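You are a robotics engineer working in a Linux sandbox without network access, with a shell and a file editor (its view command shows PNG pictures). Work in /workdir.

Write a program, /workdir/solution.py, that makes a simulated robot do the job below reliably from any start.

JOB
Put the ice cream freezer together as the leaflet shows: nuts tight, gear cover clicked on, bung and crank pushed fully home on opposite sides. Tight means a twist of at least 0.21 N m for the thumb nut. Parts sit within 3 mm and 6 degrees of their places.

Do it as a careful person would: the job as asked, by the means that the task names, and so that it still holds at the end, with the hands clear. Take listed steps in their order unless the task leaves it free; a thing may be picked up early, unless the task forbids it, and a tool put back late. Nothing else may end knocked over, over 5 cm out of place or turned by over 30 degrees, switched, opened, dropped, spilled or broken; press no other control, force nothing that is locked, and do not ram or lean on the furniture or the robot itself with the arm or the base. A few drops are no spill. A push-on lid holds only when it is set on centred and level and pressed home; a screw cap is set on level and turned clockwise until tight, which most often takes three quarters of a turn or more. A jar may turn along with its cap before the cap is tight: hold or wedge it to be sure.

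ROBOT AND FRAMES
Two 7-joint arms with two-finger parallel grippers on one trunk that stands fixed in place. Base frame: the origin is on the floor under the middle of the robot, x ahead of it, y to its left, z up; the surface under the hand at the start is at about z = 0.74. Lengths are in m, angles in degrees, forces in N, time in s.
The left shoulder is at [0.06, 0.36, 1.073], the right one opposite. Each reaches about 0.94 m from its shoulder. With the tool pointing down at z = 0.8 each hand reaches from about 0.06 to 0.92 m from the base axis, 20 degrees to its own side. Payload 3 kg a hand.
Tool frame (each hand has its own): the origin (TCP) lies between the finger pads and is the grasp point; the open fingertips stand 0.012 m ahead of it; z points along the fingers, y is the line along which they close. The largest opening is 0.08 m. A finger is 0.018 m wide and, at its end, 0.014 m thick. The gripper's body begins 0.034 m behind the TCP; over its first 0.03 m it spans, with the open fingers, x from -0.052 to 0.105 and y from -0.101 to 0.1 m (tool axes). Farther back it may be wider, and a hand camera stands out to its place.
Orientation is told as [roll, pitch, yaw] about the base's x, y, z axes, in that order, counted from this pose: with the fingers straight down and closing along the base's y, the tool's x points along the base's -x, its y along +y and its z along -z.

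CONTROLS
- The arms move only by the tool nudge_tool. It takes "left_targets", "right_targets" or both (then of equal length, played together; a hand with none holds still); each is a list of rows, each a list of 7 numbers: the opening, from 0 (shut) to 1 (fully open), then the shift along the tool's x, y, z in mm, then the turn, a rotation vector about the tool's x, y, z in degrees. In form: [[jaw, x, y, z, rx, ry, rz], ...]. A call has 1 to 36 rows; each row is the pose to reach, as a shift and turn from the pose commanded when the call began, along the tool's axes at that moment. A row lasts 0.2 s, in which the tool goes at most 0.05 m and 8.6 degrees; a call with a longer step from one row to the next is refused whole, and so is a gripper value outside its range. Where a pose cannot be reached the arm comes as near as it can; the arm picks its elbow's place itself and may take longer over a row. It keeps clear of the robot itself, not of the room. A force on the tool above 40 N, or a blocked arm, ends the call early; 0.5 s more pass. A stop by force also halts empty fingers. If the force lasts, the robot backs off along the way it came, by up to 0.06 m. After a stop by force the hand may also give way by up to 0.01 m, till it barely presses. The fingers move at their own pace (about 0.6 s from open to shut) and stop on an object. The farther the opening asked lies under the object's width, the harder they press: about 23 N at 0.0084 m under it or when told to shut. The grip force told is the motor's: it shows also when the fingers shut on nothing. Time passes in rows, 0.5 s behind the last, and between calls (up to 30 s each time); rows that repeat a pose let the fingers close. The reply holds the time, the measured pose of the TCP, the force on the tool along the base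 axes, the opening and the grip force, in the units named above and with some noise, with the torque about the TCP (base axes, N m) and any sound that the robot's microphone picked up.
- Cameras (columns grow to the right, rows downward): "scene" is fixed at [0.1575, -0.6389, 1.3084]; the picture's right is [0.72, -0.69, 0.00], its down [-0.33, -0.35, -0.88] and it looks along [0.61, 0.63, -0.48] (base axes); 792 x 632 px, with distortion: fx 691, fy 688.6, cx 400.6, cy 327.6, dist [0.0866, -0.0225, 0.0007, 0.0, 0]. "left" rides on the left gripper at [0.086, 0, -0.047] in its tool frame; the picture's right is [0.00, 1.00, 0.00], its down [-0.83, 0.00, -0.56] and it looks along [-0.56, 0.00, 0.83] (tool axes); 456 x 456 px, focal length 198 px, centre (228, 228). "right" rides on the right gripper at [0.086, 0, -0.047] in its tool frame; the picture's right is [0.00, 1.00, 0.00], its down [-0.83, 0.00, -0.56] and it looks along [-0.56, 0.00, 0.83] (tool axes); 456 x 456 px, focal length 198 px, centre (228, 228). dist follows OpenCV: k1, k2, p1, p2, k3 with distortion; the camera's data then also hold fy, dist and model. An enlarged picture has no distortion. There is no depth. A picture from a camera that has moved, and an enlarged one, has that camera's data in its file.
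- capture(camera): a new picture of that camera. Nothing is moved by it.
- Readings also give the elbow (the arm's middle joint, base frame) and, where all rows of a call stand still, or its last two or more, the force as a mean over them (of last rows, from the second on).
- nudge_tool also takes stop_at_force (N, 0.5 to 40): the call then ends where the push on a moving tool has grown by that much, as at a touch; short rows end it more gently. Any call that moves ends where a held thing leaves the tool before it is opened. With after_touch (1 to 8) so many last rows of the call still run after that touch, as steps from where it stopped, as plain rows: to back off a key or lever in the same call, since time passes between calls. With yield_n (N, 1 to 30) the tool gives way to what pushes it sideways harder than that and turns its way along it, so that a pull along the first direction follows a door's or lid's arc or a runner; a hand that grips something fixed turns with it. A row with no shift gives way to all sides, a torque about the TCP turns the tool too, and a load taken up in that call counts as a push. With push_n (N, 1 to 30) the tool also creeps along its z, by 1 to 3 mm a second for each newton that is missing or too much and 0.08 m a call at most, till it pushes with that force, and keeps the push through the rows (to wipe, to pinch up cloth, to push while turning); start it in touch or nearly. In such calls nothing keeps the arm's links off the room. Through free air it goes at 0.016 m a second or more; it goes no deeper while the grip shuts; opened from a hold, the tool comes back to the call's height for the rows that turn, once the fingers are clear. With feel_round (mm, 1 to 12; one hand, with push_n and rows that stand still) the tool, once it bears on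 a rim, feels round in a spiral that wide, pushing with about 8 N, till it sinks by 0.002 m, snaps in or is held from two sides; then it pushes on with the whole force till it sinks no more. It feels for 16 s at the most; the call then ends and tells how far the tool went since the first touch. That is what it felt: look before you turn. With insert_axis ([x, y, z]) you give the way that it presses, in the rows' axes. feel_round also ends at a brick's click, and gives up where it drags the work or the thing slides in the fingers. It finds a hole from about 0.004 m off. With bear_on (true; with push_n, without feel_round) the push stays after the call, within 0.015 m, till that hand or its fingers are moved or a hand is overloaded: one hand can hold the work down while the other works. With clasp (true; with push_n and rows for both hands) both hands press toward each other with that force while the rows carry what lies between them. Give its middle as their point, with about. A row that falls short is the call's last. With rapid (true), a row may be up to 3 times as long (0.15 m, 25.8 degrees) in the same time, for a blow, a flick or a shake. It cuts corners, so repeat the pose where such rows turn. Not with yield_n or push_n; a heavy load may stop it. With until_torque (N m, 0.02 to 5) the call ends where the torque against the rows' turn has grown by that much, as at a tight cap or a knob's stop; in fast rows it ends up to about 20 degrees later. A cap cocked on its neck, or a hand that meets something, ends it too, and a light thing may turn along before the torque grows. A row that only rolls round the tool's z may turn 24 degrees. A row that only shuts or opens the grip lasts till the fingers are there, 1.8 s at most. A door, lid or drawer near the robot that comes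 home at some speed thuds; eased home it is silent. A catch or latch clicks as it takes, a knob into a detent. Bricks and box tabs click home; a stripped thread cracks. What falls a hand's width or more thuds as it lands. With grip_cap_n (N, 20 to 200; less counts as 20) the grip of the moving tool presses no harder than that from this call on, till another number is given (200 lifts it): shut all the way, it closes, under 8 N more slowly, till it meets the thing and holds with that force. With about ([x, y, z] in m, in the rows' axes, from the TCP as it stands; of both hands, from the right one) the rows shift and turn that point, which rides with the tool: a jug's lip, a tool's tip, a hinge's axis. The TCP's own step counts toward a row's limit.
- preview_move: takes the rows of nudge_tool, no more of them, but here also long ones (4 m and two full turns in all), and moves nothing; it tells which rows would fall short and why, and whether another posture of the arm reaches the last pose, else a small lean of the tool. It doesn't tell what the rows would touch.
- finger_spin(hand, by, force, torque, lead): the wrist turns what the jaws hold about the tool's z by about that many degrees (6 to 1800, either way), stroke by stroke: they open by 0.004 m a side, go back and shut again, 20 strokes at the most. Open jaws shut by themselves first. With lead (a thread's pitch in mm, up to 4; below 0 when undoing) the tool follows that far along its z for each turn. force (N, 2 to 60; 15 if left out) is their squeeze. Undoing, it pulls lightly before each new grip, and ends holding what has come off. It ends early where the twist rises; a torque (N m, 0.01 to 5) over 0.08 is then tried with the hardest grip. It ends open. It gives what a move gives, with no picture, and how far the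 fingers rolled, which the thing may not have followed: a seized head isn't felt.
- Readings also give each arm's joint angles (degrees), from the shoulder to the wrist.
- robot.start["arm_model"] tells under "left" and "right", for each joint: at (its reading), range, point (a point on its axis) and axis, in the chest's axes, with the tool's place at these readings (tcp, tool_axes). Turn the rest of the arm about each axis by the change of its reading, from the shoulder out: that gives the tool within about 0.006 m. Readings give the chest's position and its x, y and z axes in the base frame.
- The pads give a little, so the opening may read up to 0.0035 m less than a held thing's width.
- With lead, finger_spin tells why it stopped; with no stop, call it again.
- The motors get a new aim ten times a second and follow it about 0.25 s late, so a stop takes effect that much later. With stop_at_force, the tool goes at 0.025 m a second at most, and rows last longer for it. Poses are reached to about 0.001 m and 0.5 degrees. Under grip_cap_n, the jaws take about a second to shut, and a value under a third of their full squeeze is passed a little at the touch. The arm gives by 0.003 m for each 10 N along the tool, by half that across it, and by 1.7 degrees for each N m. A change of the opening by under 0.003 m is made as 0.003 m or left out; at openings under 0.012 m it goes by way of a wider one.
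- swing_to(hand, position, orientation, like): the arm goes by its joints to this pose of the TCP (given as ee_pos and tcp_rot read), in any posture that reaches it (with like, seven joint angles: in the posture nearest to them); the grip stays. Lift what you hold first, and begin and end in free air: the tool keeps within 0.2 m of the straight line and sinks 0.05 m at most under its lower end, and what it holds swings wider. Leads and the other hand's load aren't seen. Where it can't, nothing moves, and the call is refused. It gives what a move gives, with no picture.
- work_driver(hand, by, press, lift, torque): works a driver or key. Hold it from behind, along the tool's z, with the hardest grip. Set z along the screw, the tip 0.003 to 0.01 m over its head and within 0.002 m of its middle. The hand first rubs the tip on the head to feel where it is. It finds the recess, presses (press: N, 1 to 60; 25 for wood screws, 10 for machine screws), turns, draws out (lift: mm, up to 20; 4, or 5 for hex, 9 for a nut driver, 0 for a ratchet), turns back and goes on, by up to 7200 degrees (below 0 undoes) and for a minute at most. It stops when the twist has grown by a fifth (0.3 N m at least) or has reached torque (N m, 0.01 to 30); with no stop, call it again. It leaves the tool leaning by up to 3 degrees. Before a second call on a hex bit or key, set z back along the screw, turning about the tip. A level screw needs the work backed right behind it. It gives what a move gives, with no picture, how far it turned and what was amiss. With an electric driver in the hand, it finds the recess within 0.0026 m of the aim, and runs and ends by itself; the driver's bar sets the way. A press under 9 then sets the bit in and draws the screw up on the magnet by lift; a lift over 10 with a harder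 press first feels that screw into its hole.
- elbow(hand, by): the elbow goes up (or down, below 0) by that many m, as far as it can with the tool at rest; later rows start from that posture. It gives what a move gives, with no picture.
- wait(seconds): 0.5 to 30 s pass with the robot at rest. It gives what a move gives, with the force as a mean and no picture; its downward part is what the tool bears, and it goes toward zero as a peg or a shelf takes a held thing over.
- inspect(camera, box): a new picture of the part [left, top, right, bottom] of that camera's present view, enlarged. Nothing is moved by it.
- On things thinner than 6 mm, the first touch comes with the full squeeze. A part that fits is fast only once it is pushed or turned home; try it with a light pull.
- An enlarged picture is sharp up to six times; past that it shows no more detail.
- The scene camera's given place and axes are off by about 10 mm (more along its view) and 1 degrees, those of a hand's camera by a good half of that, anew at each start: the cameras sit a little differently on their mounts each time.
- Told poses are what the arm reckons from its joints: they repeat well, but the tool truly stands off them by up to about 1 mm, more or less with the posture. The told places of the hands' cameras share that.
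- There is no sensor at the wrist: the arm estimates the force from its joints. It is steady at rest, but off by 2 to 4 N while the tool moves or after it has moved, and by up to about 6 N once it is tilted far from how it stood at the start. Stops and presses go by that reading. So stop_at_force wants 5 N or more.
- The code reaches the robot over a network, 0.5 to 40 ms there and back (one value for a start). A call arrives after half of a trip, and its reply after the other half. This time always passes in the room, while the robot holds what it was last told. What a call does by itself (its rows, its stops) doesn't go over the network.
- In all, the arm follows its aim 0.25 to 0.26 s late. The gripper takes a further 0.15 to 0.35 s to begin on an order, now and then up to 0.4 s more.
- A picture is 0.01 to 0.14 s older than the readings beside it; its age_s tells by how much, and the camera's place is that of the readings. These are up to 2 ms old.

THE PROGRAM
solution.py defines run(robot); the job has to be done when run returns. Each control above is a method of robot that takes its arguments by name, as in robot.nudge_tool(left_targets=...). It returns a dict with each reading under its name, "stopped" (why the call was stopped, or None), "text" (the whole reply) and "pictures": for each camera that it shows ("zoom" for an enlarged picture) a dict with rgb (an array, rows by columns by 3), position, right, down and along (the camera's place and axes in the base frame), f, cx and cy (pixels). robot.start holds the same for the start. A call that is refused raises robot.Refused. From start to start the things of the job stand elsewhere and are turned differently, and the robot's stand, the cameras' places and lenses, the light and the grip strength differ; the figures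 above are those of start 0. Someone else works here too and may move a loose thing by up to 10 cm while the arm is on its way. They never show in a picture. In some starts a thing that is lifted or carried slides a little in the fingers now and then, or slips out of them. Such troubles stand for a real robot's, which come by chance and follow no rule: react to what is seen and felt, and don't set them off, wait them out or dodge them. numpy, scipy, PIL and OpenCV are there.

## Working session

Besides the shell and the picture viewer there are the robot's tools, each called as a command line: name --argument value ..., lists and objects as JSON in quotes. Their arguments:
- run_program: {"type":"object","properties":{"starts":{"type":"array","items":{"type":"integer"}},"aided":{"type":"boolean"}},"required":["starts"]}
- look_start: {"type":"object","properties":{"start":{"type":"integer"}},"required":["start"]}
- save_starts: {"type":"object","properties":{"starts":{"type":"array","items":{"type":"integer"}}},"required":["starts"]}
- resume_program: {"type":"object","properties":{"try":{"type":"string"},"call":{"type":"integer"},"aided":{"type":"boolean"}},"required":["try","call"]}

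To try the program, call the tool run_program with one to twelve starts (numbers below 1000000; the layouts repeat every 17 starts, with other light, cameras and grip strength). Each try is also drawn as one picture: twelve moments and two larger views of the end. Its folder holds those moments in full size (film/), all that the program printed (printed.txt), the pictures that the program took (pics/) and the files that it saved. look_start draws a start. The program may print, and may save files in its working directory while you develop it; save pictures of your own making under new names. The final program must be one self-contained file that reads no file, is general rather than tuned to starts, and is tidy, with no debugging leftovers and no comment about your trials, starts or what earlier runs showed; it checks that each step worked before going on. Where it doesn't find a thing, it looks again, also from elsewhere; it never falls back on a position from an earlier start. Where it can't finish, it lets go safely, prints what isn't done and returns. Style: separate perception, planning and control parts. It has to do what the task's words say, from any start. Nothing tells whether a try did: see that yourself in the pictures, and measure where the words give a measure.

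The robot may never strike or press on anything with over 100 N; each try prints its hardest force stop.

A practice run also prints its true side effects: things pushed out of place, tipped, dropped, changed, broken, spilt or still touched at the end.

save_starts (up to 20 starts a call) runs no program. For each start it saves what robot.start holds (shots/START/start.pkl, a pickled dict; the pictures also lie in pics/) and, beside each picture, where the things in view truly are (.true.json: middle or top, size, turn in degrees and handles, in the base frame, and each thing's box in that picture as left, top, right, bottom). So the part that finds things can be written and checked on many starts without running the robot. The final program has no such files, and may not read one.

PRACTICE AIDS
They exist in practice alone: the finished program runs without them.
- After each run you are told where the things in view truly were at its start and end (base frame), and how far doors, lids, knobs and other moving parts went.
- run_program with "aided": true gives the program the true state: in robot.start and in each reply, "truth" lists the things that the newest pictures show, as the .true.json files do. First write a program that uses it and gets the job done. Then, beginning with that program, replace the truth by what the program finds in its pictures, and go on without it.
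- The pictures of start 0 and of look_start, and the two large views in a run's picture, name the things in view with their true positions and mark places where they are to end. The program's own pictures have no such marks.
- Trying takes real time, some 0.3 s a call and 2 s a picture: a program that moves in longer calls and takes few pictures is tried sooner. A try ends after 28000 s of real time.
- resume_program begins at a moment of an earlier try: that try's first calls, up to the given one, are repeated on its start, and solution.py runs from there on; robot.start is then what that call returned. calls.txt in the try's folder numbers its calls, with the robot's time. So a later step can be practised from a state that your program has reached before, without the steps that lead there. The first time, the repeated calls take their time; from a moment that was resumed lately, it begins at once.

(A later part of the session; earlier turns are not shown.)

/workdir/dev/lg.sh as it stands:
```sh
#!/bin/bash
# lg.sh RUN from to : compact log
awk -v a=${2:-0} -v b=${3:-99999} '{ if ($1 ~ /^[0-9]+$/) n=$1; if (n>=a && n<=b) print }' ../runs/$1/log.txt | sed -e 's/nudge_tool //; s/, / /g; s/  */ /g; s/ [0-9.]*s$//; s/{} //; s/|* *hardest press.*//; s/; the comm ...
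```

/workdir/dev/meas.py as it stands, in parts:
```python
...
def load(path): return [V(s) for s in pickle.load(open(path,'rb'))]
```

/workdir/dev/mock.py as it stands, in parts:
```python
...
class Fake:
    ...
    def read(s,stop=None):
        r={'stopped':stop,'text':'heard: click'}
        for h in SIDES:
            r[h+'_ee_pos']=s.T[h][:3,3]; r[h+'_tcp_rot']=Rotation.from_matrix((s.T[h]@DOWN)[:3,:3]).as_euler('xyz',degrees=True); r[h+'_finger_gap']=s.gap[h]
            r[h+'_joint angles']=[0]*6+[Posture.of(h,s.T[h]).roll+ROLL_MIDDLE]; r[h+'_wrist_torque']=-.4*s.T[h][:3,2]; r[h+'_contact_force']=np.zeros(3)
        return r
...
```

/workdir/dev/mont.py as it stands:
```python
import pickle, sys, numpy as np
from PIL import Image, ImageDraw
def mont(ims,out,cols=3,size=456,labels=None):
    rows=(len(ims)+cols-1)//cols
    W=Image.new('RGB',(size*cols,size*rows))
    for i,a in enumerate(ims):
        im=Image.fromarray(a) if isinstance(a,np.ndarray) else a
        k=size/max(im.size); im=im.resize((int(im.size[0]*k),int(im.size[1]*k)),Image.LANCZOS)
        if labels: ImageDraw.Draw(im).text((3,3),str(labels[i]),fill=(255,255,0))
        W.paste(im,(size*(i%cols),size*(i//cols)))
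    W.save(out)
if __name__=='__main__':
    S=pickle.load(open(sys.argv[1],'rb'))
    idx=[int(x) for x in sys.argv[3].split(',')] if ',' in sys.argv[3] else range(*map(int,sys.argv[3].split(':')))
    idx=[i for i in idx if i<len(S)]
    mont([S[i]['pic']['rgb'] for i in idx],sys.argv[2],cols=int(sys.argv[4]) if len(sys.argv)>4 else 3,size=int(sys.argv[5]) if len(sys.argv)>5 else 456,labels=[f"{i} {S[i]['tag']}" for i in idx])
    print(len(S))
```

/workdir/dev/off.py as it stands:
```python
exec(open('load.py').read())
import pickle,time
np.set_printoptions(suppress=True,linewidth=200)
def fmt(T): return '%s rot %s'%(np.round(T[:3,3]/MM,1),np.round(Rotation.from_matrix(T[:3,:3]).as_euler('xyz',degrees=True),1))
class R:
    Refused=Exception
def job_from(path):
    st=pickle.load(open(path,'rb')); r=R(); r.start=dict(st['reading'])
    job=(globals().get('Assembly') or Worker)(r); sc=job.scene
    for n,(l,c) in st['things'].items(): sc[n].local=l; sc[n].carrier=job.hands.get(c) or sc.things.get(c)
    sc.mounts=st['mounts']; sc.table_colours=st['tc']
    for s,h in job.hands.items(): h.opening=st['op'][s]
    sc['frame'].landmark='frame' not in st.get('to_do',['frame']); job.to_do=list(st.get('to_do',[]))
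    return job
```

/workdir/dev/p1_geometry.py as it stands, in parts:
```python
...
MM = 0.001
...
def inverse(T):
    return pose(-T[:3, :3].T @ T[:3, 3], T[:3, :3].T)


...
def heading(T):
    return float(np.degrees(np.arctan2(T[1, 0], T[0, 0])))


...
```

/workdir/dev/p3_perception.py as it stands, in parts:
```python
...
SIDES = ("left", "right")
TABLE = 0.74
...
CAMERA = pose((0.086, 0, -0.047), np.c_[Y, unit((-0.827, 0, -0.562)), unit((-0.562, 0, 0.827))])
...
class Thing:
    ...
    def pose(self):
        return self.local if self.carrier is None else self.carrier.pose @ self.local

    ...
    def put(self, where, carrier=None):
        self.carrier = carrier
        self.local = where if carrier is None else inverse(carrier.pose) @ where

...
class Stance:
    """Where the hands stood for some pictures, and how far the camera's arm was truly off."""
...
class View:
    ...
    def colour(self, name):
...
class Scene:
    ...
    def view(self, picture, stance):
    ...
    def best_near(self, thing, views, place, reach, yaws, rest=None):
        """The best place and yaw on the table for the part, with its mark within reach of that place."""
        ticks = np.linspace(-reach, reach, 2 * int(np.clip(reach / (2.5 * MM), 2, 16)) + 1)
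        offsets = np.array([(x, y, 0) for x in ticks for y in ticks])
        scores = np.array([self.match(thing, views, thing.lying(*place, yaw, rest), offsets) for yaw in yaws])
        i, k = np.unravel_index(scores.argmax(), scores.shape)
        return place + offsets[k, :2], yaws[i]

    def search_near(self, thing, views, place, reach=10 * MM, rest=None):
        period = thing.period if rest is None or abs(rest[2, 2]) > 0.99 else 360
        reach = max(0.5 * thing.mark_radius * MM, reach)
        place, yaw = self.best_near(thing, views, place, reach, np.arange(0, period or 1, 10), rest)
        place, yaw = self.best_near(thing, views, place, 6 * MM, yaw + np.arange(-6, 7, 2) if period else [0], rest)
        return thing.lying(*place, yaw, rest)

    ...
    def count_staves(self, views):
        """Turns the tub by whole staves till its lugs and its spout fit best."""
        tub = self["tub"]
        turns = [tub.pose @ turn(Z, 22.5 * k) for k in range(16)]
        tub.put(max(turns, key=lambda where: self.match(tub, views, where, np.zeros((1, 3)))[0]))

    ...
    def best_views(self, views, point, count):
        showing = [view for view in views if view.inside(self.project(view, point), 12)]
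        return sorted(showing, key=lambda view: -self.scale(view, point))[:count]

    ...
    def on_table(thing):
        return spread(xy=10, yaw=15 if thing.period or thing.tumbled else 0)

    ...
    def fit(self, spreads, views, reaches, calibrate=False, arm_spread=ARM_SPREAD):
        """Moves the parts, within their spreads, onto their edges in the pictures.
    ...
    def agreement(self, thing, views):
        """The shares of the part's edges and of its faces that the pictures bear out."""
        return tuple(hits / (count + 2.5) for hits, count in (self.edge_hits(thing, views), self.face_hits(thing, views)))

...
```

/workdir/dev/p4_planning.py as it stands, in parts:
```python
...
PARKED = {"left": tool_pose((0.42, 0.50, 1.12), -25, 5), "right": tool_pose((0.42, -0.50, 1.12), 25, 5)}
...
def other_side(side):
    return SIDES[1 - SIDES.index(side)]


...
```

```bash
cd /workdir/dev; ls ../runs/036_start52/pics | tail -30; ./lg.sh 036_start52 380 440 230 | tail -70; cat replay.py | head -50
```

```text
344_zoom.json
344_zoom.png
347_zoom.json
347_zoom.png
348_zoom.json
348_zoom.png
351_zoom.json
351_zoom.png
352_zoom.json
352_zoom.png
363_zoom.json
363_zoom.png
365_zoom.json
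365_zoom.png
439_zoom.json
439_zoom.png
440_zoom.json
440_zoom.png
446_left.json
446_left.png
448_left.json
448_left.png
450_left.json
450_left.png
454_right.json
454_right.png
456_right.json
456_right.png
458_right.json
458_right.png
380 right 4 [0.0 0.0 0.0 0.0 0.0 0.0 7.0] -> [0.7364 -0.0069 0.9528] [-0.9 -12.3 131.8] F [2.3 -1.9 -6.3] gap 0.0253 27 t 748.0 stops so far: 1 the hardest at 112 N
381 right 4 [0.0 0.0 0.0 0.0 0.0 0.0 7.0] -> [0.7369 -0.0074 0.9525] [0.7 -12.6 124.7] F [1.8 -1.8 -5.6] gap 0.0253 27 t 749.3 stops so far: 1 the hardest at 112 N
382 right 4 [0.0 0.0 0.0 0.0 0.0 0.0 7.0] -> [0.7376 -0.0069 0.9527] [2.0 -12.3 117.5] F [3.3 -2.5 -5.5] gap 0.0255 27 t 750.6 stops so far: 1 the hardest at 112 N
383 right 4 [0.0 0.0 0.0 0.0 0.0 0.0 7.0] -> [0.7381 -0.007 0.9526] [3.7 -12.0 110.4] F [2.8 -0.7 -6.2] gap 0.0255 27 t 752.0 stops so far: 1 the hardest at 112 N
384 right 4 [0.0 0.0 0.0 0.0 0.0 0.0 7.0] -> [0.7376 -0.0068 0.9531] [5.0 -11.4 103.3] F [4.4 -3.9 -5.7] gap 0.0257 27 t 753.3 stops so far: 1 the hardest at 112 N
385 right 4 [0.0 0.0 0.0 0.0 0.0 0.0 7.0] -> [0.738 -0.0071 0.9528] [6.4 -10.7 96.2] F [3.3 -2.5 -5.2] gap 0.0257 27 t 754.6 stops so far: 1 the hardest at 112 N
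## [385] holds_fast False
386 right 7 [0.4 0.0 0.0 -0.0 0.0 0.0 -115.5] -> [0.7365 -0.006 0.9554] [-12.3 -1.1 -147.3] F [2.0 0.5 -1.2] gap 0.0361 0 t 757.4 stops so far: 1 the hardest at 112 N
387 right 3 [0.4 0.0 0.0 0.0 0.0 0.0 15.0] -> [0.7363 -0.006 0.9558] [-11.8 -4.7 -162.6] F [1.4 0.6 -0.5] gap 0.0359 0 t 758.8 stops so far: 1 the hardest at 112 N
388 right 2 [0.0 0.0 0.0 0.0 0.0 0.0 0.0] -> [0.7371 -0.0073 0.958] [-11.7 -4.5 -162.7] F [2.4 -1.7 3.1] gap 0.0 21 t 760.1 stops so far: 1 the hardest at 112 N
## [388] TROUBLE the first nut is not where it should be ['_run_code' 'fit' 'secure' 'tighten' 'lose']
## [388] checkpoint recover_388
389 wait right 0 {'seconds': 1} -> [0.7371 -0.0073 0.958] [-11.7 -4.5 -162.7] F [2.6 -1.7 3.0] gap 0.0 21 t 761.6 stops so far: 1 the hardest at 112 N
390 left 2 [0.7 0.0 0.0 0.0 0.0 0.0 0.0] -> [0.4199 0.4993 1.1212] [0.0 5.1 -25.0] F [-0.4 0.2 -0.4] gap 0.0587 0 t 763.0 stops so far: 1 the hardest at 112 N
391 right 2 [0.2 0.0 0.0 0.0 0.0 0.0 0.0] -> [0.737 -0.0072 0.958] [-11.7 -4.5 -162.7] F [1.0 0.6 -0.8] gap 0.0121 0 t 764.7 stops so far: 1 the hardest at 112 N
392 right 2 [0.2 -3.3 -8.5 -41.0 0.0 0.0 0.0] -> [0.7365 -0.0057 0.9978] [-11.7 -4.5 -162.2] F [0.1 1.9 -0.5] gap 0.0121 0 t 765.7 stops so far: 1 the hardest at 112 N
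## [392] checkpoint firstnut_392
393 right 13 [0.8 -0.9 49.4 -40.5 10.6 -2.6 91.2] -> [0.7553 -0.0596 1.0272] [0.1 -20.1 104.8] F [1.3 0.2 0.1] gap 0.0596 0 t 769.0 stops so far: 1 the hardest at 112 N
# agree tub [0.38 0.65] NO [671.6 75.5 742.6] rot [ -0.9 -0.1 -137.5] v24
## [395] TROUBLE the tub is not where it should be ['find_lost' 'fell_into_place' 'review' 'see_tub' 'lose']
## [395] checkpoint recover_395
396 wait right 0 {'seconds': 1} -> [0.7554 -0.0597 1.0268] [0.1 -20.1 104.7] F [1.5 -0.1 0.1] gap 0.0596 0 t 771.4 stops so far: 1 the hardest at 112 N
397 left 2 [0.9 0.0 0.0 0.0 0.0 0.0 0.0] -> [0.42 0.4994 1.1211] [0.0 5.1 -25.0] F [-0.9 1.6 0.2] gap 0.0708 0 t 772.7 stops so far: 1 the hardest at 112 N
398 right 2 [0.9 0.0 0.0 0.0 0.0 0.0 0.0] -> [0.7554 -0.0597 1.0268] [0.1 -20.1 104.7] F [1.5 0.0 0.2] gap 0.0715 0 t 773.9 stops so far: 1 the hardest at 112 N
## [398] checkpoint firstnut_398
399 right 20 [0.9 288.0 436.5 -203.9 10.6 20.8 79.6] -> [0.4205 -0.4999 1.1209] [0.0 5.0 25.0] F [1.6 1.4 -0.7] gap 0.0715 0 t 778.5 stops so far: 1 the hardest at 112 N
400 left 16 [0.9 -376.3 -242.4 -32.6 9.2 4.3 -69.4] -> [0.6606 0.1199 1.1192] [0.0 9.8 44.8] F [-0.8 0.7 -0.3] gap 0.0708 0 t 782.2 stops so far: 1 the hardest at 112 N
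402 left 15 [0.9 -124.5 128.2 -22.3 -9.8 -6.3 114.5] -> [0.6594 0.3 1.1203] [-0.3 -0.3 -69.7] F [-0.7 -0.2 0.3] gap 0.0708 0 t 785.9 stops so far: 1 the hardest at 112 N
## [403] find tub 2 None 
404 left 10 [0.9 133.2 -14.1 -0.3 -0.4 0.1 -69.7] -> [0.6001 0.4207 1.1203] [0.3 -0.2 0.1] F [0.2 -0.6 0.1] gap 0.0708 0 t 799.0 stops so far: 1 the hardest at 112 N
## [405] find tub 3 None 
406 left 8 [0.9 180.0 79.6 0.1 -0.8 5.1 25.1] -> [0.4199 0.5003 1.1204] [-0.2 5.0 -25.2] F [-0.5 -0.3 -0.2] gap 0.0708 0 t 818.6 stops so far: 1 the hardest at 112 N
407 right 18 [0.9 -382.5 350.5 -33.4 -9.2 4.3 69.5] -> [0.6192 -0.0197 1.1203] [-0.1 9.9 -45.0] F [2.1 1.8 -0.5] gap 0.0715 0 t 823.1 stops so far: 1 the hardest at 112 N
## [408] find tub 4 None 
409 right 15 [0.9 -133.2 -77.5 -22.8 9.9 -6.4 -114.7] -> [0.6603 -0.1712 1.1198] [0.1 -0.2 70.2] F [0.2 0.6 0.3] gap 0.0715 0 t 839.2 stops so far: 1 the hardest at 112 N
## [410] find tub 5 None 
411 right 10 [0.9 153.7 -12.5 -0.8 0.2 0.1 70.2] -> [0.6197 -0.3192 1.1201] [0.0 0.1 -0.4] F [0.3 1.8 -0.1] gap 0.0715 0 t 855.0 stops so far: 1 the hardest at 112 N
## [412] find tub 6 None 
## [412] TROUBLE the tub was not found ['_run_module_as_main' '_run_code' 'fit' 'find_lost' 'search']
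## [412] Traceback (most recent call last):
 File "solution.py" line 2625 in run
 try: experiment(JOB); print('ALL DONE')
 ~~~~~~~~~~^^^^^
 File "solution.py" line 2637 in experiment
 j.persist(j.fit,j.scene[j.to_do[0]],tries=3)
 ~~~~~~~~~^^^^^^^^^^^^^^^^^^^^^^^^^^^^^^^^^^^
 File "solution.py" line 2024 in persist
 return task(*arguments)
 File "solution.py" line 2582 in g
 r=f(*a,**k)
 File "solution.py" line 2154 in fit
 self.find_lost()
 ~~~~~~~~~~~~~~^^
 File "solution.py" line 2199 in find_lost
 self.search(thing)
 ~~~~~~~~~~~^^^^^^^
 File "solution.py" line 1890 in search
 raise Trouble(f"the {thing.name} was not found")
<run_path>.Trouble: the tub was not found

## [412] real s 666
# rebuilds scene state and views for each '# agree' line of a run's log
exec(open('off.py').read())
import re,json,copy
from PIL import Image
NUM=r'-?\d+\.?\d*(?:e-?\d+)?'
def nums(s): return [float(x) for x in re.findall(NUM,s)]
def events(run):
    d=f'../runs/{run}/'; job=None; tools={}; gaps={}; n=0; views=None; L=open(d+'log.txt').read().split('\n')
    calls=[int(x.split()[0]) for x in open(d+'calls.txt') if 'capture' in x or 'inspect' in x]
    files=dict(zip(calls[::-1],sorted(glob.glob(d+'pics/*.png'),key=lambda f:int(os.path.basename(f).split('_')[0]))[::-1]))
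    for i,l in enumerate(L):
        if m:=re.match(r'## \[(\d+)\] checkpoint (\S+)',l):
            job=job_from(d+f'ck_{m[2]}.pkl'); sc=job.scene; n=int(m[1]); views=None
        elif job and (m:=re.match(r'(\d+) \w+ (left|right) .*-> (\[.*?\]) (\[.*?\]) F .* gap (\S+)',l)):
            n=int(m[1]); R=job.rig.reading; R[m[2]+'_ee_pos']=nums(m[3]); R[m[2]+'_tcp_rot']=nums(m[4]); R[m[2]+'_finger_gap']=float(m[5]); views=None
            if l.split()[1]=='nudge_tool': side=m[2]
        elif job and (m:=re.match(r'## \[\d+\] release (.*?) \[',l)): sc[m[1]].put(sc[m[1]].pose,job.tub)
        elif job and (m:=re.match(r'## \[\d+\] (?:find|DONE) (.*?) (?:\d+ )?(\[.*?\]) rot (\[.*?\])',l)):
            sc[m[1]].local=pose(np.array(nums(m[2]))*MM,Rotation.from_euler('xyz',nums(m[3]),degrees=True).as_matrix())
            if ' find ' in l: sc[m[1]].carrier=None
        elif job and (m:=re.match(r'#  agree (.*?) (\[.*?\]) (NO)? ?(\w*) (\[.*?\]) rot (\[.*?\]) v(\d+)',l)):
            t=sc[m[1]]; car=job.hands.get(m[4]) or sc.things.get(m[4])
            before=t.pose if t.known else None
            if views is None:
                nxt=next((int(x.split()[0]) for x in L[i:] if x[:1].isdigit()),n+3)
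                def views(n=n,nxt=nxt,st=job.rig.stance(side),sc=sc,cache=[]):
                    if not cache:
                        for k in range(n+1,nxt):
                            for f in [files[k]] if k in files else []:
                                p=json.load(open(f[:-3]+'json')); p['rgb']=np.array(Image.open(f).convert('RGB')); cache.append(sc.view(p,st))
                    return cache
            after=pose(np.array(nums(m[5]))*MM,Rotation.from_euler('xyz',nums(m[6]),degrees=True).as_matrix())
            old=(t.local,t.carrier); t.local,t.carrier=after,car
            yield dict(job=job,sc=sc,thing=t,views=views,n=n,v=int(m[7]),ok=not m[3],agree=nums(m[2]),old=old,run=run)
            t.local,t.carrier=(old if m[3] and old[1] is car else (after,car))
def overlay(sc,view,things,k=1):
    im=cv2.resize(view.rgb,None,fx=k,fy=k,interpolation=cv2.INTER_CUBIC).copy()
    for t in things:
        w=sc.pose_in(view,t); P=sc.edge_points(view,t,w)[0]
        for u in sc.project(view,apply(w,P)): cv2.circle(im,tuple(int(x) for x in ((u+.5)*k-.5)*16),20,(255,0,255),-1,cv2.LINE_AA,4)
    return Image.fromarray(im)
```

```bash
cd /workdir/dev; cat p4_planning.py
```

```text
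# ----------------------------------------------------------------------------
# Planning: what an arm can reach, how far it stays from things, and its ways
# ----------------------------------------------------------------------------

SHOULDERS = {"left": np.array([0.06, 0.36, 1.073]), "right": np.array([0.06, -0.36, 1.073])}
UPPER_ARM, FOREARM, WRIST_OFFSET, HAND_LENGTH = 0.3266, 0.3928, 0.088, 0.207
ROLL_MIDDLE, ROLL_RANGE = -45.0, 164.0
DOWN = pose(axes=np.diag([-1.0, 1.0, -1.0]))
FULL_GAP = 0.08
TUB_FOOT = 0.065
HOVER, ABOVE_ALL = 0.07, 1.0
PASSING_PLAY = 0.014
MEETING_POINTS = [(x, y, 1.1) for x in (0.58, 0.66) for y in (-0.15, 0.24)]


def tool_pose(position, yaw=0.0, pitch=0.0, roll=0.0):
    return pose(position) @ turn(Z, yaw) @ turn(Y, pitch) @ turn(X, roll) @ DOWN


PARKED = {"left": tool_pose((0.42, 0.50, 1.12), -25, 5), "right": tool_pose((0.42, -0.50, 1.12), 25, 5)}


def aimed_at(point, distance, yaw, pitch=0.0):
    """The tool pose from which the hand's camera looks at the point."""
    axes = tool_pose((0, 0, 0), yaw, pitch)
    return moved(axes, point - apply(axes @ CAMERA, distance * Z))


@dataclass
class Posture:
    """The arm behind a tool pose, with its elbow up. Each link is two ends and a radius."""

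    links: list
    slack: float
    swivel: float
    bend: float
    roll: float

    @classmethod
    def of(cls, side, tool):
        shoulder, axis = SHOULDERS[side], tool[:3, 2]
        flange = tool[:3, 3] - HAND_LENGTH * axis
        forearm = unit(unit(flange - shoulder) - 0.3 * Z)
        for _ in range(4):
            across = unit(forearm - (forearm @ axis) * axis)
            wrist = flange - WRIST_OFFSET * across
            span, way = np.linalg.norm(wrist - shoulder), unit(wrist - shoulder)
            ahead = min((UPPER_ARM ** 2 - FOREARM ** 2 + span ** 2) / (2 * span), UPPER_ARM)
            up = unit(Z - way[2] * way)
            elbow = shoulder + ahead * way + np.sqrt(max(UPPER_ARM ** 2 - ahead ** 2, 0)) * up
            link = unit(wrist - elbow)
            forearm = unit(link - 0.215 * unit(up - (up @ link) * link))
        sideways = np.cross(way, up)
        swivel = np.degrees(np.arctan2(axis @ sideways, axis @ np.cross(forearm, sideways)))
        bend = np.degrees(np.arccos(np.clip(forearm @ axis, -1, 1)))
        mirror = -1 if side == "left" else 1
        roll = mirror * np.degrees(np.arctan2(across @ tool[:3, 1], -across @ tool[:3, 0]))
        inward = mirror * np.cross(across, axis)
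        links = [(flange, wrist, 0.06), (wrist, wrist - FOREARM * forearm, 0.065),
                 (wrist + 0.08 * inward, wrist - 0.3 * forearm + 0.06 * inward, 0.07)]
        return cls(links, UPPER_ARM + FOREARM - span, swivel, bend, wrap(roll - ROLL_MIDDLE))

    def possible(self, margin=1.0):
        return (self.slack > 2 * MM + 6 * MM * margin and abs(self.roll) < ROLL_RANGE - 10 * margin
                and self.bend > 6 + 10 * margin and abs(self.swivel) < 130 - 15 * margin)

    @property
    def strain(self):
        return ramp(-self.slack, -0.04, 0) ** 2 + ramp(abs(self.roll), 110, ROLL_RANGE) ** 2 + ramp(-self.bend, -35, -10) ** 2


def distance_to_link(points, a, b):
    share = np.clip((points - a) @ (b - a) / ((b - a) @ (b - a)), 0, 1)
    return np.linalg.norm(points - a - share[:, None] * (b - a), axis=1)


class Surroundings:
    """Everything that one hand has to keep clear of, as points, and the tool poses that led to trouble."""

    FAR = 0.04

    def __init__(self, solids, shunned=()):
        self.clouds, self.shunned = [], shunned
        for shape, where in solids:
            centre, radius = shape.ball()
            self.clouds.append((apply(where, shape.skin(6 * MM)[0]), apply(where, centre), radius))

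    def near(self, centre, radius):
        clouds = [points for points, middle, size in self.clouds if np.linalg.norm(middle - centre) < size + radius + self.FAR]
        points = np.vstack(clouds + [np.empty((0, 3))])
        return points[np.linalg.norm(points - centre, axis=1) < radius + self.FAR]

    def room_for(self, shape, where):
        centre, radius = shape.ball()
        points = self.near(apply(where, centre), radius)
        return float(np.min(shape.distance(apply(inverse(where), points)), initial=self.FAR))

    def room_for_arm(self, side, tool, gap):
        hand, arm = hand_shape(round(gap, 3)), Posture.of(side, tool)
        body = apply(tool, np.vstack(hand.hulls()[6:]))
        room = min(self.room_for(hand, tool), body[:, 2].min() - TABLE)
        for a, b, radius in arm.links:
            points = self.near((a + b) / 2, np.linalg.norm(b - a) / 2 + radius)
            room = min(room, np.min(distance_to_link(points, a, b), initial=min(a[2], b[2]) - TABLE) - radius)
        return room


def spin_between(start, goal):
    """How much of the turn from one pose to the other goes about the vertical."""
    _, _, z, w = Rotation.from_matrix(goal[:3, :3] @ start[:3, :3].T).as_quat()
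    return wrap(2 * np.degrees(np.arctan2(z, w)))


def way_out(tool):
    """The way in which the open hand leaves a part: straight up, or backwards if the hand lies rather flat."""
    return Z if lean(tool @ DOWN) < 43 else -tool[:3, 2]


def upright(tool):
    return tool_pose(tool[:3, 3], spin_between(DOWN, tool))


def sweep(start, goal, step, angle, laps=0):
    """Poses from start to goal: along a line, turning about the vertical and leaning over evenly."""
    spin = spin_between(start, goal) + 360 * laps
    tip = rotation_of(turn(Z, -spin) @ pose(axes=goal[:3, :3] @ start[:3, :3].T))
    way = goal[:3, 3] - start[:3, 3]
    count = max(1, int(np.ceil(max(np.linalg.norm(way) / step, np.hypot(spin, np.linalg.norm(tip)) / angle))))
    return [pose(start[:3, 3] + share * way) @ turn(Z, share * spin) @ turn(tip, share) @ pose(axes=start[:3, :3])
            for share in np.arange(1, count + 1) / count]


def way_between(side, start, goal, step=0.015, angle=4.0):
    """The sweep that turns the way round that the wrist allows."""
    def winding(laps):
        rolls = [Posture.of(side, tool).roll for tool in [start] + sweep(start, goal, 0.1, 30, laps)]
        return abs(np.unwrap(rolls, period=360)).max() + abs(laps)

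    return sweep(start, goal, step, angle, min((0, 1, -1), key=winding))


def lifted(side, tool, height):
    """The tool raised to at least that height, and drawn in as far as the arm needs."""
    tool = moved(tool, max(height - tool[2, 3], 0) * Z)
    inward = unit((SHOULDERS[side] - tool[:3, 3]) * (1, 1, 0))
    return moved(tool, inward * max(15 * MM - Posture.of(side, tool).slack, 0) * 1.2)


def route_corners(side, start, goal):
    """Ways worth trying, the simplest first: straight, lifted, and lifted with the hand upright.

    A hand that is to lie flat above the parts, or lay so, turns over up there.
    """
    low, high = sorted((start, goal), key=lambda tool: tool[2, 3])
    turns_over = high[2, 3] > ABOVE_ALL and lean(high @ DOWN) > 43
    if not turns_over:
        yield [start, goal]
    for height in np.arange(high[2, 3] if turns_over else low[2, 3] + 0.04, 1.27, 0.04):
        first, last = lifted(side, start, height), lifted(side, goal, height)
        yield [start, first, last, goal]
        if max(lean(start @ DOWN), lean(goal @ DOWN)) > 12:
            yield [start, first, lifted(side, upright(first), height), lifted(side, upright(last), height), last, goal]


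def split_at_descent(start, poses):
    """The poses before the tool begins to sink among the parts, and those from there on."""
    heights = np.array([tool[2, 3] for tool in [start] + poses])
    sinking = np.flatnonzero((heights[1:] < ABOVE_ALL) & (np.diff(heights) < -2 * MM))
    count = sinking[0] if len(sinking) else len(poses)
    return poses[:count], poses[count:]


class Router:
    """Finds a clear way for a hand and its load."""

    def __init__(self, side, start, goal, gap, load, surroundings):
        self.side, self.start, self.goal = side, start, goal
        self.gap, self.load, self.surroundings = gap, load, surroundings
        self.ends = [(tool[:3, 3], self.room(tool)) for tool in (start, goal)]
        self.least_bend = min([22.0] + [Posture.of(side, tool).bend - 4 for tool in (start, goal)])

    def room(self, tool):
        free = self.surroundings.room_for_arm(self.side, tool, self.gap)
        return min(free, self.surroundings.room_for(self.load.shape, tool @ self.load.local)) if self.load else free

    def legs(self, corners):
        return [way_between(self.side, a, b) for a, b in zip(corners, corners[1:]) if not np.allclose(a, b, atol=1e-4)]

    def margin(self, tool):
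        """The share of the wanted room that is left at this pose."""
        arm = Posture.of(self.side, tool)
        if not arm.possible(0) or arm.bend < self.least_bend:
            return 0.0
        wanted = min([15 * MM] + [free - 0.3 * abs(free) + 0.05 * np.linalg.norm(tool[:3, 3] - end) for end, free in self.ends])
        return min(1 + (self.room(tool) - wanted) / (abs(wanted) + MM), 1.0)

    def best(self, ways):
        """The first of the ways with all the wanted room, else the one with the most."""
        best, best_margin = None, 0.3
        for corners in ways:
            least = 1.0
            for tool in itertools.chain(*self.legs(corners)):
                if (least := min(least, self.margin(tool))) <= best_margin:
                    break
            else:
                best, best_margin = corners, least
                if least == 1.0:
                    break
        return best

    def step_aside(self, tool):
        """A pose near the tool from which the way up is clear."""
        asides = [moved(tool, reach * turn(Z, angle)[:3, 0] + 0.02 * Z) for reach in (0.03, 0.07) for angle in range(0, 360, 45)]
        way = self.best([tool, aside, lifted(self.side, aside, ABOVE_ALL)] for aside in [tool] + asides)
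        return way[1] if way else tool

    def ways(self):
        yield from route_corners(self.side, self.start, self.goal)
        for corners in route_corners(self.side, self.step_aside(self.start), self.step_aside(self.goal)):
            yield [self.start, *corners, self.goal]
        first, last = (lifted(self.side, tool, ABOVE_ALL + 0.05) for tool in (self.start, self.goal))
        yield [self.start, first, PARKED[self.side], last, self.goal]

    def plan(self):
        """The poses along the way; None if there is no way."""
        corners = self.best(self.ways())
        return corners and [tool for leg in self.legs(corners) for tool in leg[:-1:2] + leg[-1:]]


@dataclass
class Grasp:
    """A tool pose in a part's frame, the part's width there and the opening to come with.

    A makeshift grasp only serves to move the part on the table.
    """

    tool: np.ndarray
    width: float
    opening: float
    cost: float = 0.0
    makeshift: bool = False


def usual_grasps(thing):
    def made(point, yaws, pitches, width, opening, cost=0.0, makeshift=False):
        return [Grasp(inverse(thing.rest) @ tool_pose(np.array(point) * MM, yaw, pitch), width * MM, opening * MM,
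                      cost + abs(pitch - pitches[0]) / 20, makeshift) for yaw in yaws for pitch in pitches]

    def round_about(grasps, angles):
        return [replace(grasp, tool=turn(Z, angle) @ grasp.tool) for angle in angles for grasp in grasps]

    anyway, square_on, both_ways = range(0, 360, 15), range(0, 360, 90), (0, 180)
    if thing.kind == "tub":
        return (round_about(made((0, 84, 150), both_ways, (0,), 12, 44), np.arange(16) * 22.5)
                + round_about(made((104, 0, 179), both_ways, (0,), 28, 48, 1), (0, 90, -90)))
    if thing.kind == "can":
        return round_about(made((0, 45.2, 134), both_ways, (0, -12, -24, -34), 4, 20), anyway)
    if thing.kind == "dasher":
        return made((0, 0, 187), square_on, (0, -10, -18, -25, -32, -40), 6.9, 30)
    if thing.kind == "lid":
        return made((0, 0, 31), anyway, (0, -15, 15, -25), 30, 50)
    if thing.kind == "frame":
        return [grasp for x in (47, 60, 76) for grasp in made((x, 0, 20), both_ways, (0, -15, 15), 22, 40, (x - 47) / 8)]
    if thing.kind == "nut":
        return made((0, 0, 13.5), anyway, (0,), 27, 48) + made((0, 0, 16), anyway, (20, -20, 32), 27, 48, 2, True)
    if thing.kind == "gear":
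        return made((0, 0, 23), square_on, (0, -15, 15, -25, 25), 19.2, 36)
    if thing.kind == "cover":
        return made((0, 0, 42), anyway, (0, -12, -24, -32), 24, 46)
    if thing.kind == "bung":
        return made((-13, 0, 16.5), (180,), (40, 34), 20, 40) + made((-9, 0, 15), both_ways, (0, 20, -20, 35), 20, 40, 2, True)
    return made((8, 0, 15), (180,), (0, -10, -20), 24, 42) + made((9, 0, 17), (0,), (10, 20, 0, 30), 24, 42, 1)


def pinches(thing):
    """Where the jaws can shut on the part: poses with y across it, each with the part's width there and an opening."""
    def made(point, width, opening, turns):
        return [(turned @ pose(np.array(point) * MM), width * MM, opening * MM) for turned in turns]

    anyway = [turn(Z, angle) for angle in range(0, 360, 15)]
    round_peg = [shift(z=10 * MM) @ turn(X, angle) for angle in (0, 90)]
    return {
        "bung": made((-9, 0, 0), 20, 36, round_peg) + made((13, 0, 0), 12, 28, round_peg),
        "can": made((0, 45.2, 131), 4, 22, anyway),
        "dasher": made((0, 0, 132), 9, 26, anyway[:12]) + made((0, 0, 148), 9, 26, anyway[:12]),
        "lid": made((0, 49, 3), 5, 20, anyway) + made((0, 0, 23), 30, 46, anyway[:12]),
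        "frame": made((78, 0, 12), 22, 38, anyway[:1]) + made((95, 0, 12), 22, 38, anyway[:1]),
        "nut": made((0, 0, 9), 27, 42, anyway[:12]),
        "gear": made((0, 0, 2), 57, 72, anyway[:12]) + made((0, 0, 17), 19.2, 34, anyway[:12:6]),
        "cover": made((0, 0, 9), 74, 80, anyway[:12]) + made((0, 0, 36), 24, 40, anyway[:12]),
        "crank": made((48, -72, 0), 24, 40, [turn(X, 90)]) + made((10, 0, 0), 24, 40, [turn(X, 90)]),
    }[thing.kind]


def stays_off(shape, tool, gap):
    """Whether the hand, at this pose in the part's frame, touches the part with its pads at most."""
    return hand_shape(round(max(gap + 4 * MM, 12 * MM), 3)).distance(apply(inverse(tool), shape.skin(6 * MM)[0])).min() > MM


def lowest(tool, gap):
    """How far the hand stays above the table."""
    return apply(tool, np.vstack(hand_shape(round(gap, 3)).hulls()))[:, 2].min() - TABLE


def grasps_at(thing, where):
    """All the grasps that the part allows when it lies like that."""
    found = []
    for pinch, width, opening in pinches(thing):
        if abs((where @ pinch)[2, 1]) > 0.18:
            continue
        for pitch, flip in itertools.product(range(0, 360, 15), (0, 180)):
            for depth in (0, 4, 8):
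                tool = pinch @ turn(Y, pitch) @ turn(Z, flip) @ shift(z=-depth * MM)
                if lowest(where @ tool, opening) < 1.2 * MM:
                    continue
                ways = where[:3, :3].T @ way_out(where @ tool), -tool[:3, 2]
                if stays_off(thing.shape, tool, width) and all(
                        stays_off(thing.shape, moved(tool, distance * way), opening) for way in ways for distance in (0.012, 0.03)):
                    cost = depth / 8 + lean(where @ tool @ DOWN) / 60 + 5 * abs((where @ pinch)[2, 1]) + 10 * max(width - 0.05, 0)
                    found.append(Grasp(tool, width, opening, cost, True))
                    break
    return found


def grasps_for(thing):
    return grasps_at(thing, thing.pose) if thing.tumbled else usual_grasps(thing)


def tool_cost(side, tools, gap, surroundings):
    """How awkward these tool poses are; infinite if one is out of reach or lacks room."""
    arms = [Posture.of(side, tool) for tool in tools]
    if not all(arm.possible() for arm in arms) or lowest(tools[0], gap) < 0:
        return np.inf
    room = min(surroundings.room_for_arm(side, tool, gap) for tool in tools)
    if room < 3 * MM:
        return np.inf
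    farthest = max(apply(tool, np.vstack(hand_shape(FULL_GAP).hulls()))[:, 0].max() for tool in tools)
    troubles = sum(distance < 0.09 and angle < 25 for distance, angle in (apart(tools[0], tool) for tool in surroundings.shunned))
    return 2 * max(arm.strain for arm in arms) + 2 * ramp(-room, -0.02, 0) ** 2 + 50 * max(farthest - 0.93, 0) + 2 * troubles


@dataclass
class Choice:
    """A hand and a grasp that bring a part to a goal, and the tool poses on its first and last stretch.

    Where the other hand has to pick the part up, the giver's goal is where the hands meet.
    """

    side: str
    grasp: Grasp
    goal: np.ndarray
    cost: float
    tools: list
    giver: object = None

    def blocked_by(self, shape, where):
        surroundings = Surroundings([(shape, where)])
        room = min(surroundings.room_for_arm(self.side, tool, self.grasp.opening) for tool in self.tools)
        return room < 0.012 or bool(self.giver and self.giver.blocked_by(shape, where))


def stretch(tool, approach=None):
    """Poses on the hand's way to this one: with a load along the approach, without one along its way out."""
    approach = HOVER * way_out(tool) if approach is None else approach
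    return [moved(tool, share * approach) for share in (0, 1, 0.5)]


class GraspPlanner:
    """Chooses among a part's grasps in given surroundings."""

    def __init__(self, grasps, surroundings, sides=SIDES):
        self.grasps, self.surroundings, self.sides, self.costs = grasps, surroundings, sides, {}

    def cost(self, side, tools, gap):
        key = side, *np.round(np.r_[tools[0][:3].ravel(), tools[1][:3, 3], gap], 3)
        if key not in self.costs:
            self.costs[key] = tool_cost(side, tools, gap, self.surroundings)
        return self.costs[key]

    def choose(self, start, goals, approach=0.04 * Z):
        """The best way to bring the part from the start (None: anywhere) to one of the goals; None if there is none."""
        best, least = None, np.inf
        for side, grasp in itertools.product(self.sides, self.grasps if goals else []):
            tool = (goals[0] if start is None else start) @ grasp.tool
            base, first = grasp.cost + 3 * abs(tool[1, 3] - SHOULDERS[side][1]), []
            if base < least and start is not None:
                base += self.cost(side, first := stretch(tool), grasp.opening)
            for goal in goals if base < least else []:
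                last = stretch(goal @ grasp.tool, approach)
                total = base + apart(tool, last[0])[1] / 300
                if total < least and (total := total + self.cost(side, last, grasp.width + 0.012)) < least:
                    best, least = Choice(side, grasp, goal, total, first + last), total
        return best

    def access(self, where):
        """The best way to take the part where it is."""
        return self.choose(where, [where])


def other_side(side):
    return SIDES[1 - SIDES.index(side)]


def hands_fit(giving, taking):
    """Whether two hands can hold a part at once, and come and go along their axes."""
    for still, moving in ((giving, taking), (taking, giving)):
        holder = Surroundings([(hand_shape(round(still.width, 3)), still.tool)])
        for gap, back in itertools.product((moving.width, min(moving.width + PASSING_PLAY, FULL_GAP)), (0, 0.015, 0.04)):
            if holder.room_for(hand_shape(round(gap, 3)), moving.tool @ shift(z=-back)) < 4 * MM:
                return False
    return True


def easily_reached(side, tool):
    """Whether the hand gets there straight from its parking place, with the wrist neither stretched nor folded."""
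    arms = (Posture.of(side, on_way) for on_way in way_between(side, PARKED[side], tool, 0.04, 8))
    return all(arm.possible() and 28 < arm.bend < 135 for arm in arms)


def meeting_for(pick, taking, surroundings):
    """The best pose in which to hold the part out to the other hand; None if there is none."""
    grasps, options = {pick.side: pick.grasp, other_side(pick.side): taking}, []
    for yaw, pitch, roll in itertools.product(range(0, 360, 15), (15, 30, 45, 60, 75, 90), range(0, 360, 15)):
        turned = tool_pose((0, 0, 0), yaw, pitch) @ turn(Z, roll) @ inverse(pick.grasp.tool)
        left, right = ((turned @ grasps[side].tool)[:3, 2] for side in SIDES)
        if right[1] - left[1] < 0.8 or max(left[2], right[2]) > 0.1:
            continue
        for point in MEETING_POINTS:
            arms = [Posture.of(side, pose(point) @ turned @ grasps[side].tool) for side in SIDES]
            if all(arm.possible(1.2) for arm in arms):
                cost = sum(arm.strain + (arm.swivel / 90) ** 2 + ((arm.bend - 75) / 60) ** 2 for arm in arms)
                options.append((cost, pose(point) @ turned))
    for _, where in sorted(options, key=lambda option: option[0]):
        ways = {side: stretch(where @ grasp.tool, -HOVER * (where @ grasp.tool)[:3, 2]) for side, grasp in grasps.items()}
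        if all(tool_cost(side, tools, FULL_GAP, surroundings) < 1.5 and easily_reached(side, tools[0]) and easily_reached(side, tools[1])
               for side, tools in ways.items()):
            return where
    return None


def plan_handover(where, giving, taking, surroundings, finish):
    """Picks the part up with one of the first grasps and takes it over with one of the second; None if that fails.

    Finish chooses, with a planner for the taking hand, where the part goes from there.
    """
    picks = [GraspPlanner([grasp], surroundings, [side]).access(where) for grasp in giving for side in SIDES]
    pairs = [(pick.cost + grasp.cost + pick.grasp.tool[:3, 2] @ grasp.tool[:3, 2], pick, grasp)
             for pick in filter(None, picks) for grasp in taking]
    fitting = ((pick, grasp) for _, pick, grasp in sorted(pairs, key=lambda pair: pair[0])[:3000] if hands_fit(pick.grasp, grasp))
    for pick, grasp in itertools.islice(fitting, 30):
        meeting = meeting_for(pick, grasp, surroundings)
        if meeting is not None and (choice := finish(GraspPlanner([grasp], surroundings, [other_side(pick.side)]))):
            return replace(choice, giver=replace(pick, goal=meeting))
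    return None


def free_places(thing, taken):
    """Places for the part on the table, within easy reach and away from the taken points; the nearest first."""
    grid = np.mgrid[0.55:0.8:0.02, -0.46:0.64:0.02].reshape(2, -1).T
    size = np.linalg.norm((thing.outline - thing.spot)[:, :2], axis=1).max()
    room = cKDTree(taken[:, :2]).query(grid)[0] - size
    usable = (room > 0.015) & (grid[:, 0] - size > TABLE_AREA[0] + 0.02)
    merit = np.linalg.norm(grid - thing.spot[:2], axis=1) - 3 * np.minimum(room, 0.05)
    return [grid[i] for i in np.argsort(merit) if usable[i]]


def drag_twist(start, goal, hold):
    """The twist on a grip that drags the tub from start to goal, as a lever of its friction."""
    spin, way = np.radians(spin_between(start, goal)), goal[:3, 3] - start[:3, 3]
    levers = [np.cross(where[:3, :3] @ hold[:3, 3], way)[2] for where in [start] + sweep(start, goal, 0.04, 20)]
    return np.abs(TUB_FOOT ** 2 * spin - np.array(levers)).max() / np.hypot(np.linalg.norm(way), TUB_FOOT * spin)
```

```bash
cd /workdir/dev; export OMP_NUM_THREADS=1; cat load.py; cat > t11.py <<'E'
exec(open('off.py').read())
import json
from PIL import Image
d='../runs/036_start52/'
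job=job_from(d+'ck_firstnut_398.pkl'); sc=job.scene
st=pickle.load(open(d+'ck_firstnut_398.pkl','rb')); print(st['seen'].keys(), fmt(st['seen']['tub']))
views=[]
for f,side in (('446_left','left'),('448_left','left'),('450_left','left'),('454_right','right'),('456_right','right'),('458_right','right')):
    p=json.load(open(d+'pics/'+f+'.json')); p['rgb']=np.array(Image.open(d+'pics/'+f+'.png').convert('RGB'))
    cam=pose(p['position'],np.c_[p['right'],p['down'],p['along']]); tool=cam@inverse(CAMERA)
    views.append(sc.view(p,Stance(side,{side:tool,other_side(side):PARKED[other_side(side)]},{s:.07 for s in SIDES})))
tub=sc['tub']
for n in (2,3,6):
    V=views[:n]; tub.put(None); t=time.time()
    seeds=sc.seeds(tub,V,4); print(n,np.round(np.array(seeds)/MM).tolist())
    for place in seeds[:2]:
        where=sc.search_near(tub,sc.best_views(V,np.r_[place,TABLE],3),place); tub.put(where); print(' near',fmt(where))
        sc.fit({tub:sc.on_table(tub)},V,(3,2,1)); sc.count_staves(V); sc.fit({tub:sc.on_table(tub)},V,(3,2,1))
        print(' fit',fmt(tub.pose),np.round(sc.agreement(tub,V),2),round(time.time()-t)); tub.put(None)
E
python3 t11.py; grep -i -A3 "tub" ../runs/036_start52/printed.txt | head
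```

```text
import glob,os
D='/workdir/dev'
for _f in sorted(glob.glob(D+'/p[0-9]_*.py')): exec(compile(open(_f).read(),_f,'exec'))
dict_keys(['first nut', 'tub']) [669.9  53.2 740. ] rot [   0.     0.  -134.3]
2 [[696.0, 150.0], [744.0, 98.0], [964.0, -126.0], [996.0, -298.0]]
 near [675. 109. 740.] rot [  0.   0. -62.]
 fit [674.9 110.1 740. ] rot [  -0.    -0.  -151.3] [0.25 0.39] 4
 near [703.  92. 740.] rot [  0.   0. -38.]
 fit [702.2  94.4 740. ] rot [   0.    0. -104.] [0.22 0.45] 7
3 [[684.0, 150.0], [736.0, 102.0], [972.0, -130.0], [616.0, 130.0]]
 near [670. 109. 740.] rot [  0.   0. -54.]
 fit [668.8 107.7 740. ] rot [  -0.    -0.  -121.3] [0.24 0.47] 5
 near [695.   75.5 740. ] rot [   0.    0. -126.]
 fit [694.3  77.1 740. ] rot [   0.    -0.  -125.9] [0.22 0.6 ] 10
6 [[520.0, -530.0], [592.0, -530.0], [552.0, -466.0], [708.0, 142.0]]
 near [ 539.5 -559.   740. ] rot [  0.   0. 150.]
 fit [ 541.6 -559.4  740. ] rot [  0.    0.  -97.3] [0.17 0.37] 4
 near [ 630.5 -571.   740. ] rot [   0.    0. -142.]
 fit [ 629.2 -570.4  740. ] rot [  -0.     0.  -141.1] [0.16 0.3 ] 8
395 ['first nut'] the tub is not where it should be
412 ['first nut'] the tub was not found
STOP 412 Trouble('the tub was not found') ['persist:2024', 'g:2582', 'fit:2154', 'find_lost:2199', 'search:1890']
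```

```bash
cd /workdir/dev; export OMP_NUM_THREADS=1; cat > t12.py <<'E'
exec(open('t11.py').read().split("for n in")[0])
from mont import mont
ims=[Image.fromarray(v.rgb) for v in views]+[Image.fromarray(v.colour('wood')).convert('RGB') for v in views]
mont(ims,'/tmp/a.png',6,300)
E
python3 t12.py
```

```text
dict_keys(['first nut', 'tub']) [669.9  53.2 740. ] rot [   0.     0.  -134.3]
```

View /tmp/a.png

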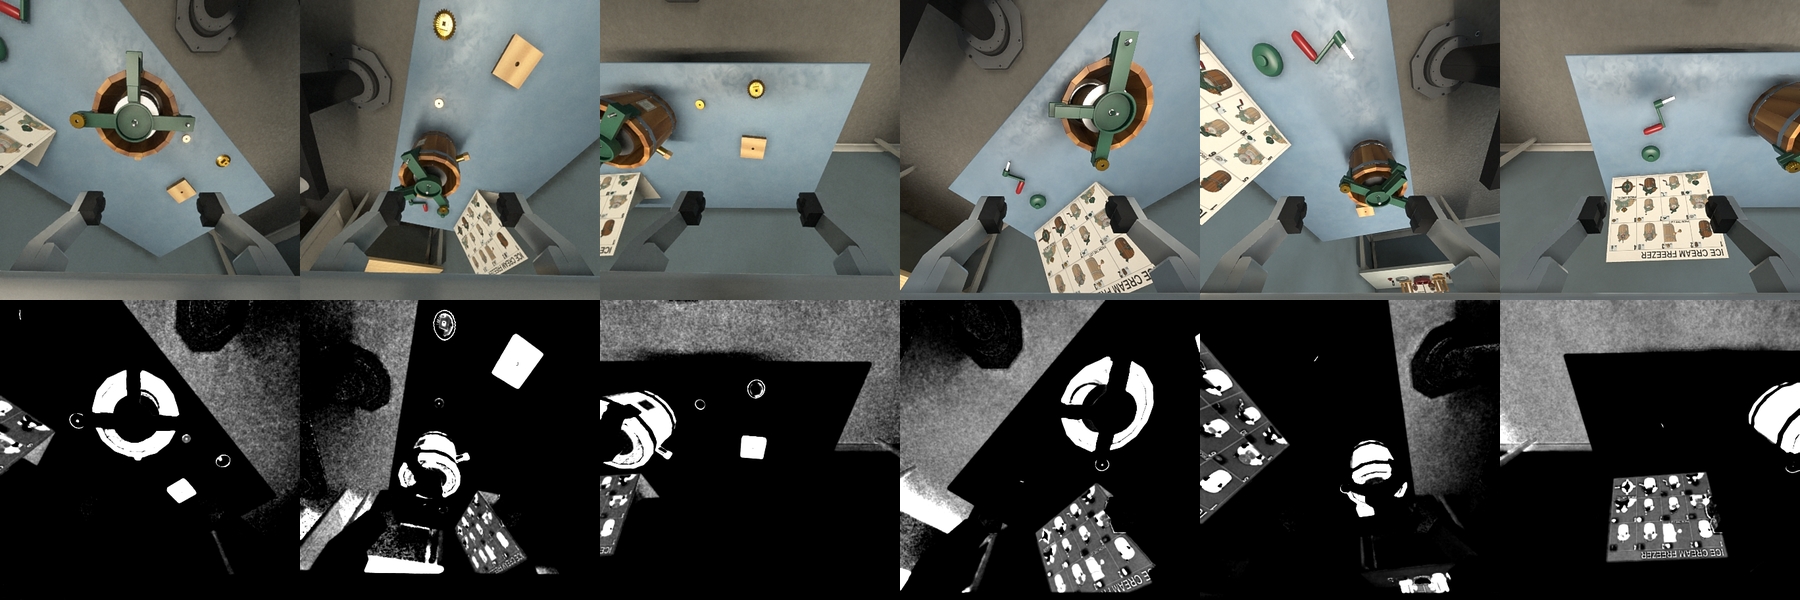

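```bash
cd /workdir/dev; export OMP_NUM_THREADS=1; cat > t12.py <<'E'
exec(open('t11.py').read().split("for n in")[0])
last=st['seen']['tub']
for n in (2,3,6):
  for off in ((0,0,0),(.07,.05,30),(-.06,.09,-40),(0,-.07,15)):
    V=views[:n]; tub.put(None); t=time.time()
    place=sc.best_near(tub,sc.best_views(V,last[:3,3],3),last[:2,3]+off[:2],0.11,[heading(last)+off[2]])[0]
    where=sc.search_near(tub,sc.best_views(V,np.r_[place,TABLE],3),place); tub.put(where)
    sc.fit({tub:sc.on_table(tub)},V,(3,2,1)); sc.count_staves(V); sc.fit({tub:sc.on_table(tub)},V,(3,2,1))
    print(n,off,np.round(place/MM),' fit',fmt(tub.pose),np.round(sc.agreement(tub,V),2),round(time.time()-t)); tub.put(None)
E
python3 t12.py; ls ../runs/036_start52/film | head -20
```

```text
dict_keys(['first nut', 'tub']) [669.9  53.2 740. ] rot [   0.     0.  -134.3]
2 (0, 0, 0) [670.  88.]  fit [671.2  83.9 740. ] rot [  -0.    -0.  -137.7] [0.68 0.73] 3
2 (0.07, 0.05, 30) [671.  83.]  fit [671.2  83.9 740. ] rot [   0.    -0.  -137.7] [0.68 0.73] 3
2 (-0.06, 0.09, -40) [672.  81.]  fit [671.2  83.9 740. ] rot [   0.    -0.  -137.7] [0.68 0.73] 3
2 (0, -0.07, 15) [670.  86.]  fit [671.2  83.9 740. ] rot [   0.    -0.  -137.7] [0.68 0.73] 3
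3 (0, 0, 0) [670.  88.]  fit [671.2  83.7 740. ] rot [  -0.    -0.  -137.8] [0.7  0.76] 5
3 (0.07, 0.05, 30) [671.  83.]  fit [671.2  83.7 740. ] rot [  -0.    -0.  -137.8] [0.7  0.76] 5
3 (-0.06, 0.09, -40) [672.  81.]  fit [671.2  83.7 740. ] rot [  -0.    -0.  -137.8] [0.7  0.76] 5
3 (0, -0.07, 15) [670.  86.]  fit [671.2  83.7 740. ] rot [  -0.    -0.  -137.8] [0.7  0.76] 5
6 (0, 0, 0) [670.  88.]  fit [671.3  83.4 740. ] rot [  -0.    -0.  -137.6] [0.72 0.72] 5
6 (0.07, 0.05, 30) [671.  83.]  fit [671.3  83.4 740. ] rot [  -0.    -0.  -137.6] [0.72 0.73] 5
6 (-0.06, 0.09, -40) [672.  81.]  fit [671.3  83.4 740. ] rot [  -0.    -0.  -137.6] [0.72 0.72] 5
6 (0, -0.07, 15) [670.  86.]  fit [671.3  83.4 740. ] rot [  -0.    -0.  -137.6] [0.72 0.72] 5
00_486s.png
01_526s.png
02_558s.png
03_588s.png
04_620s.png
05_654s.png
06_654s.png
07_689s.png
08_725s.png
09_765s.png
10_819s.png
11_855s.png
```

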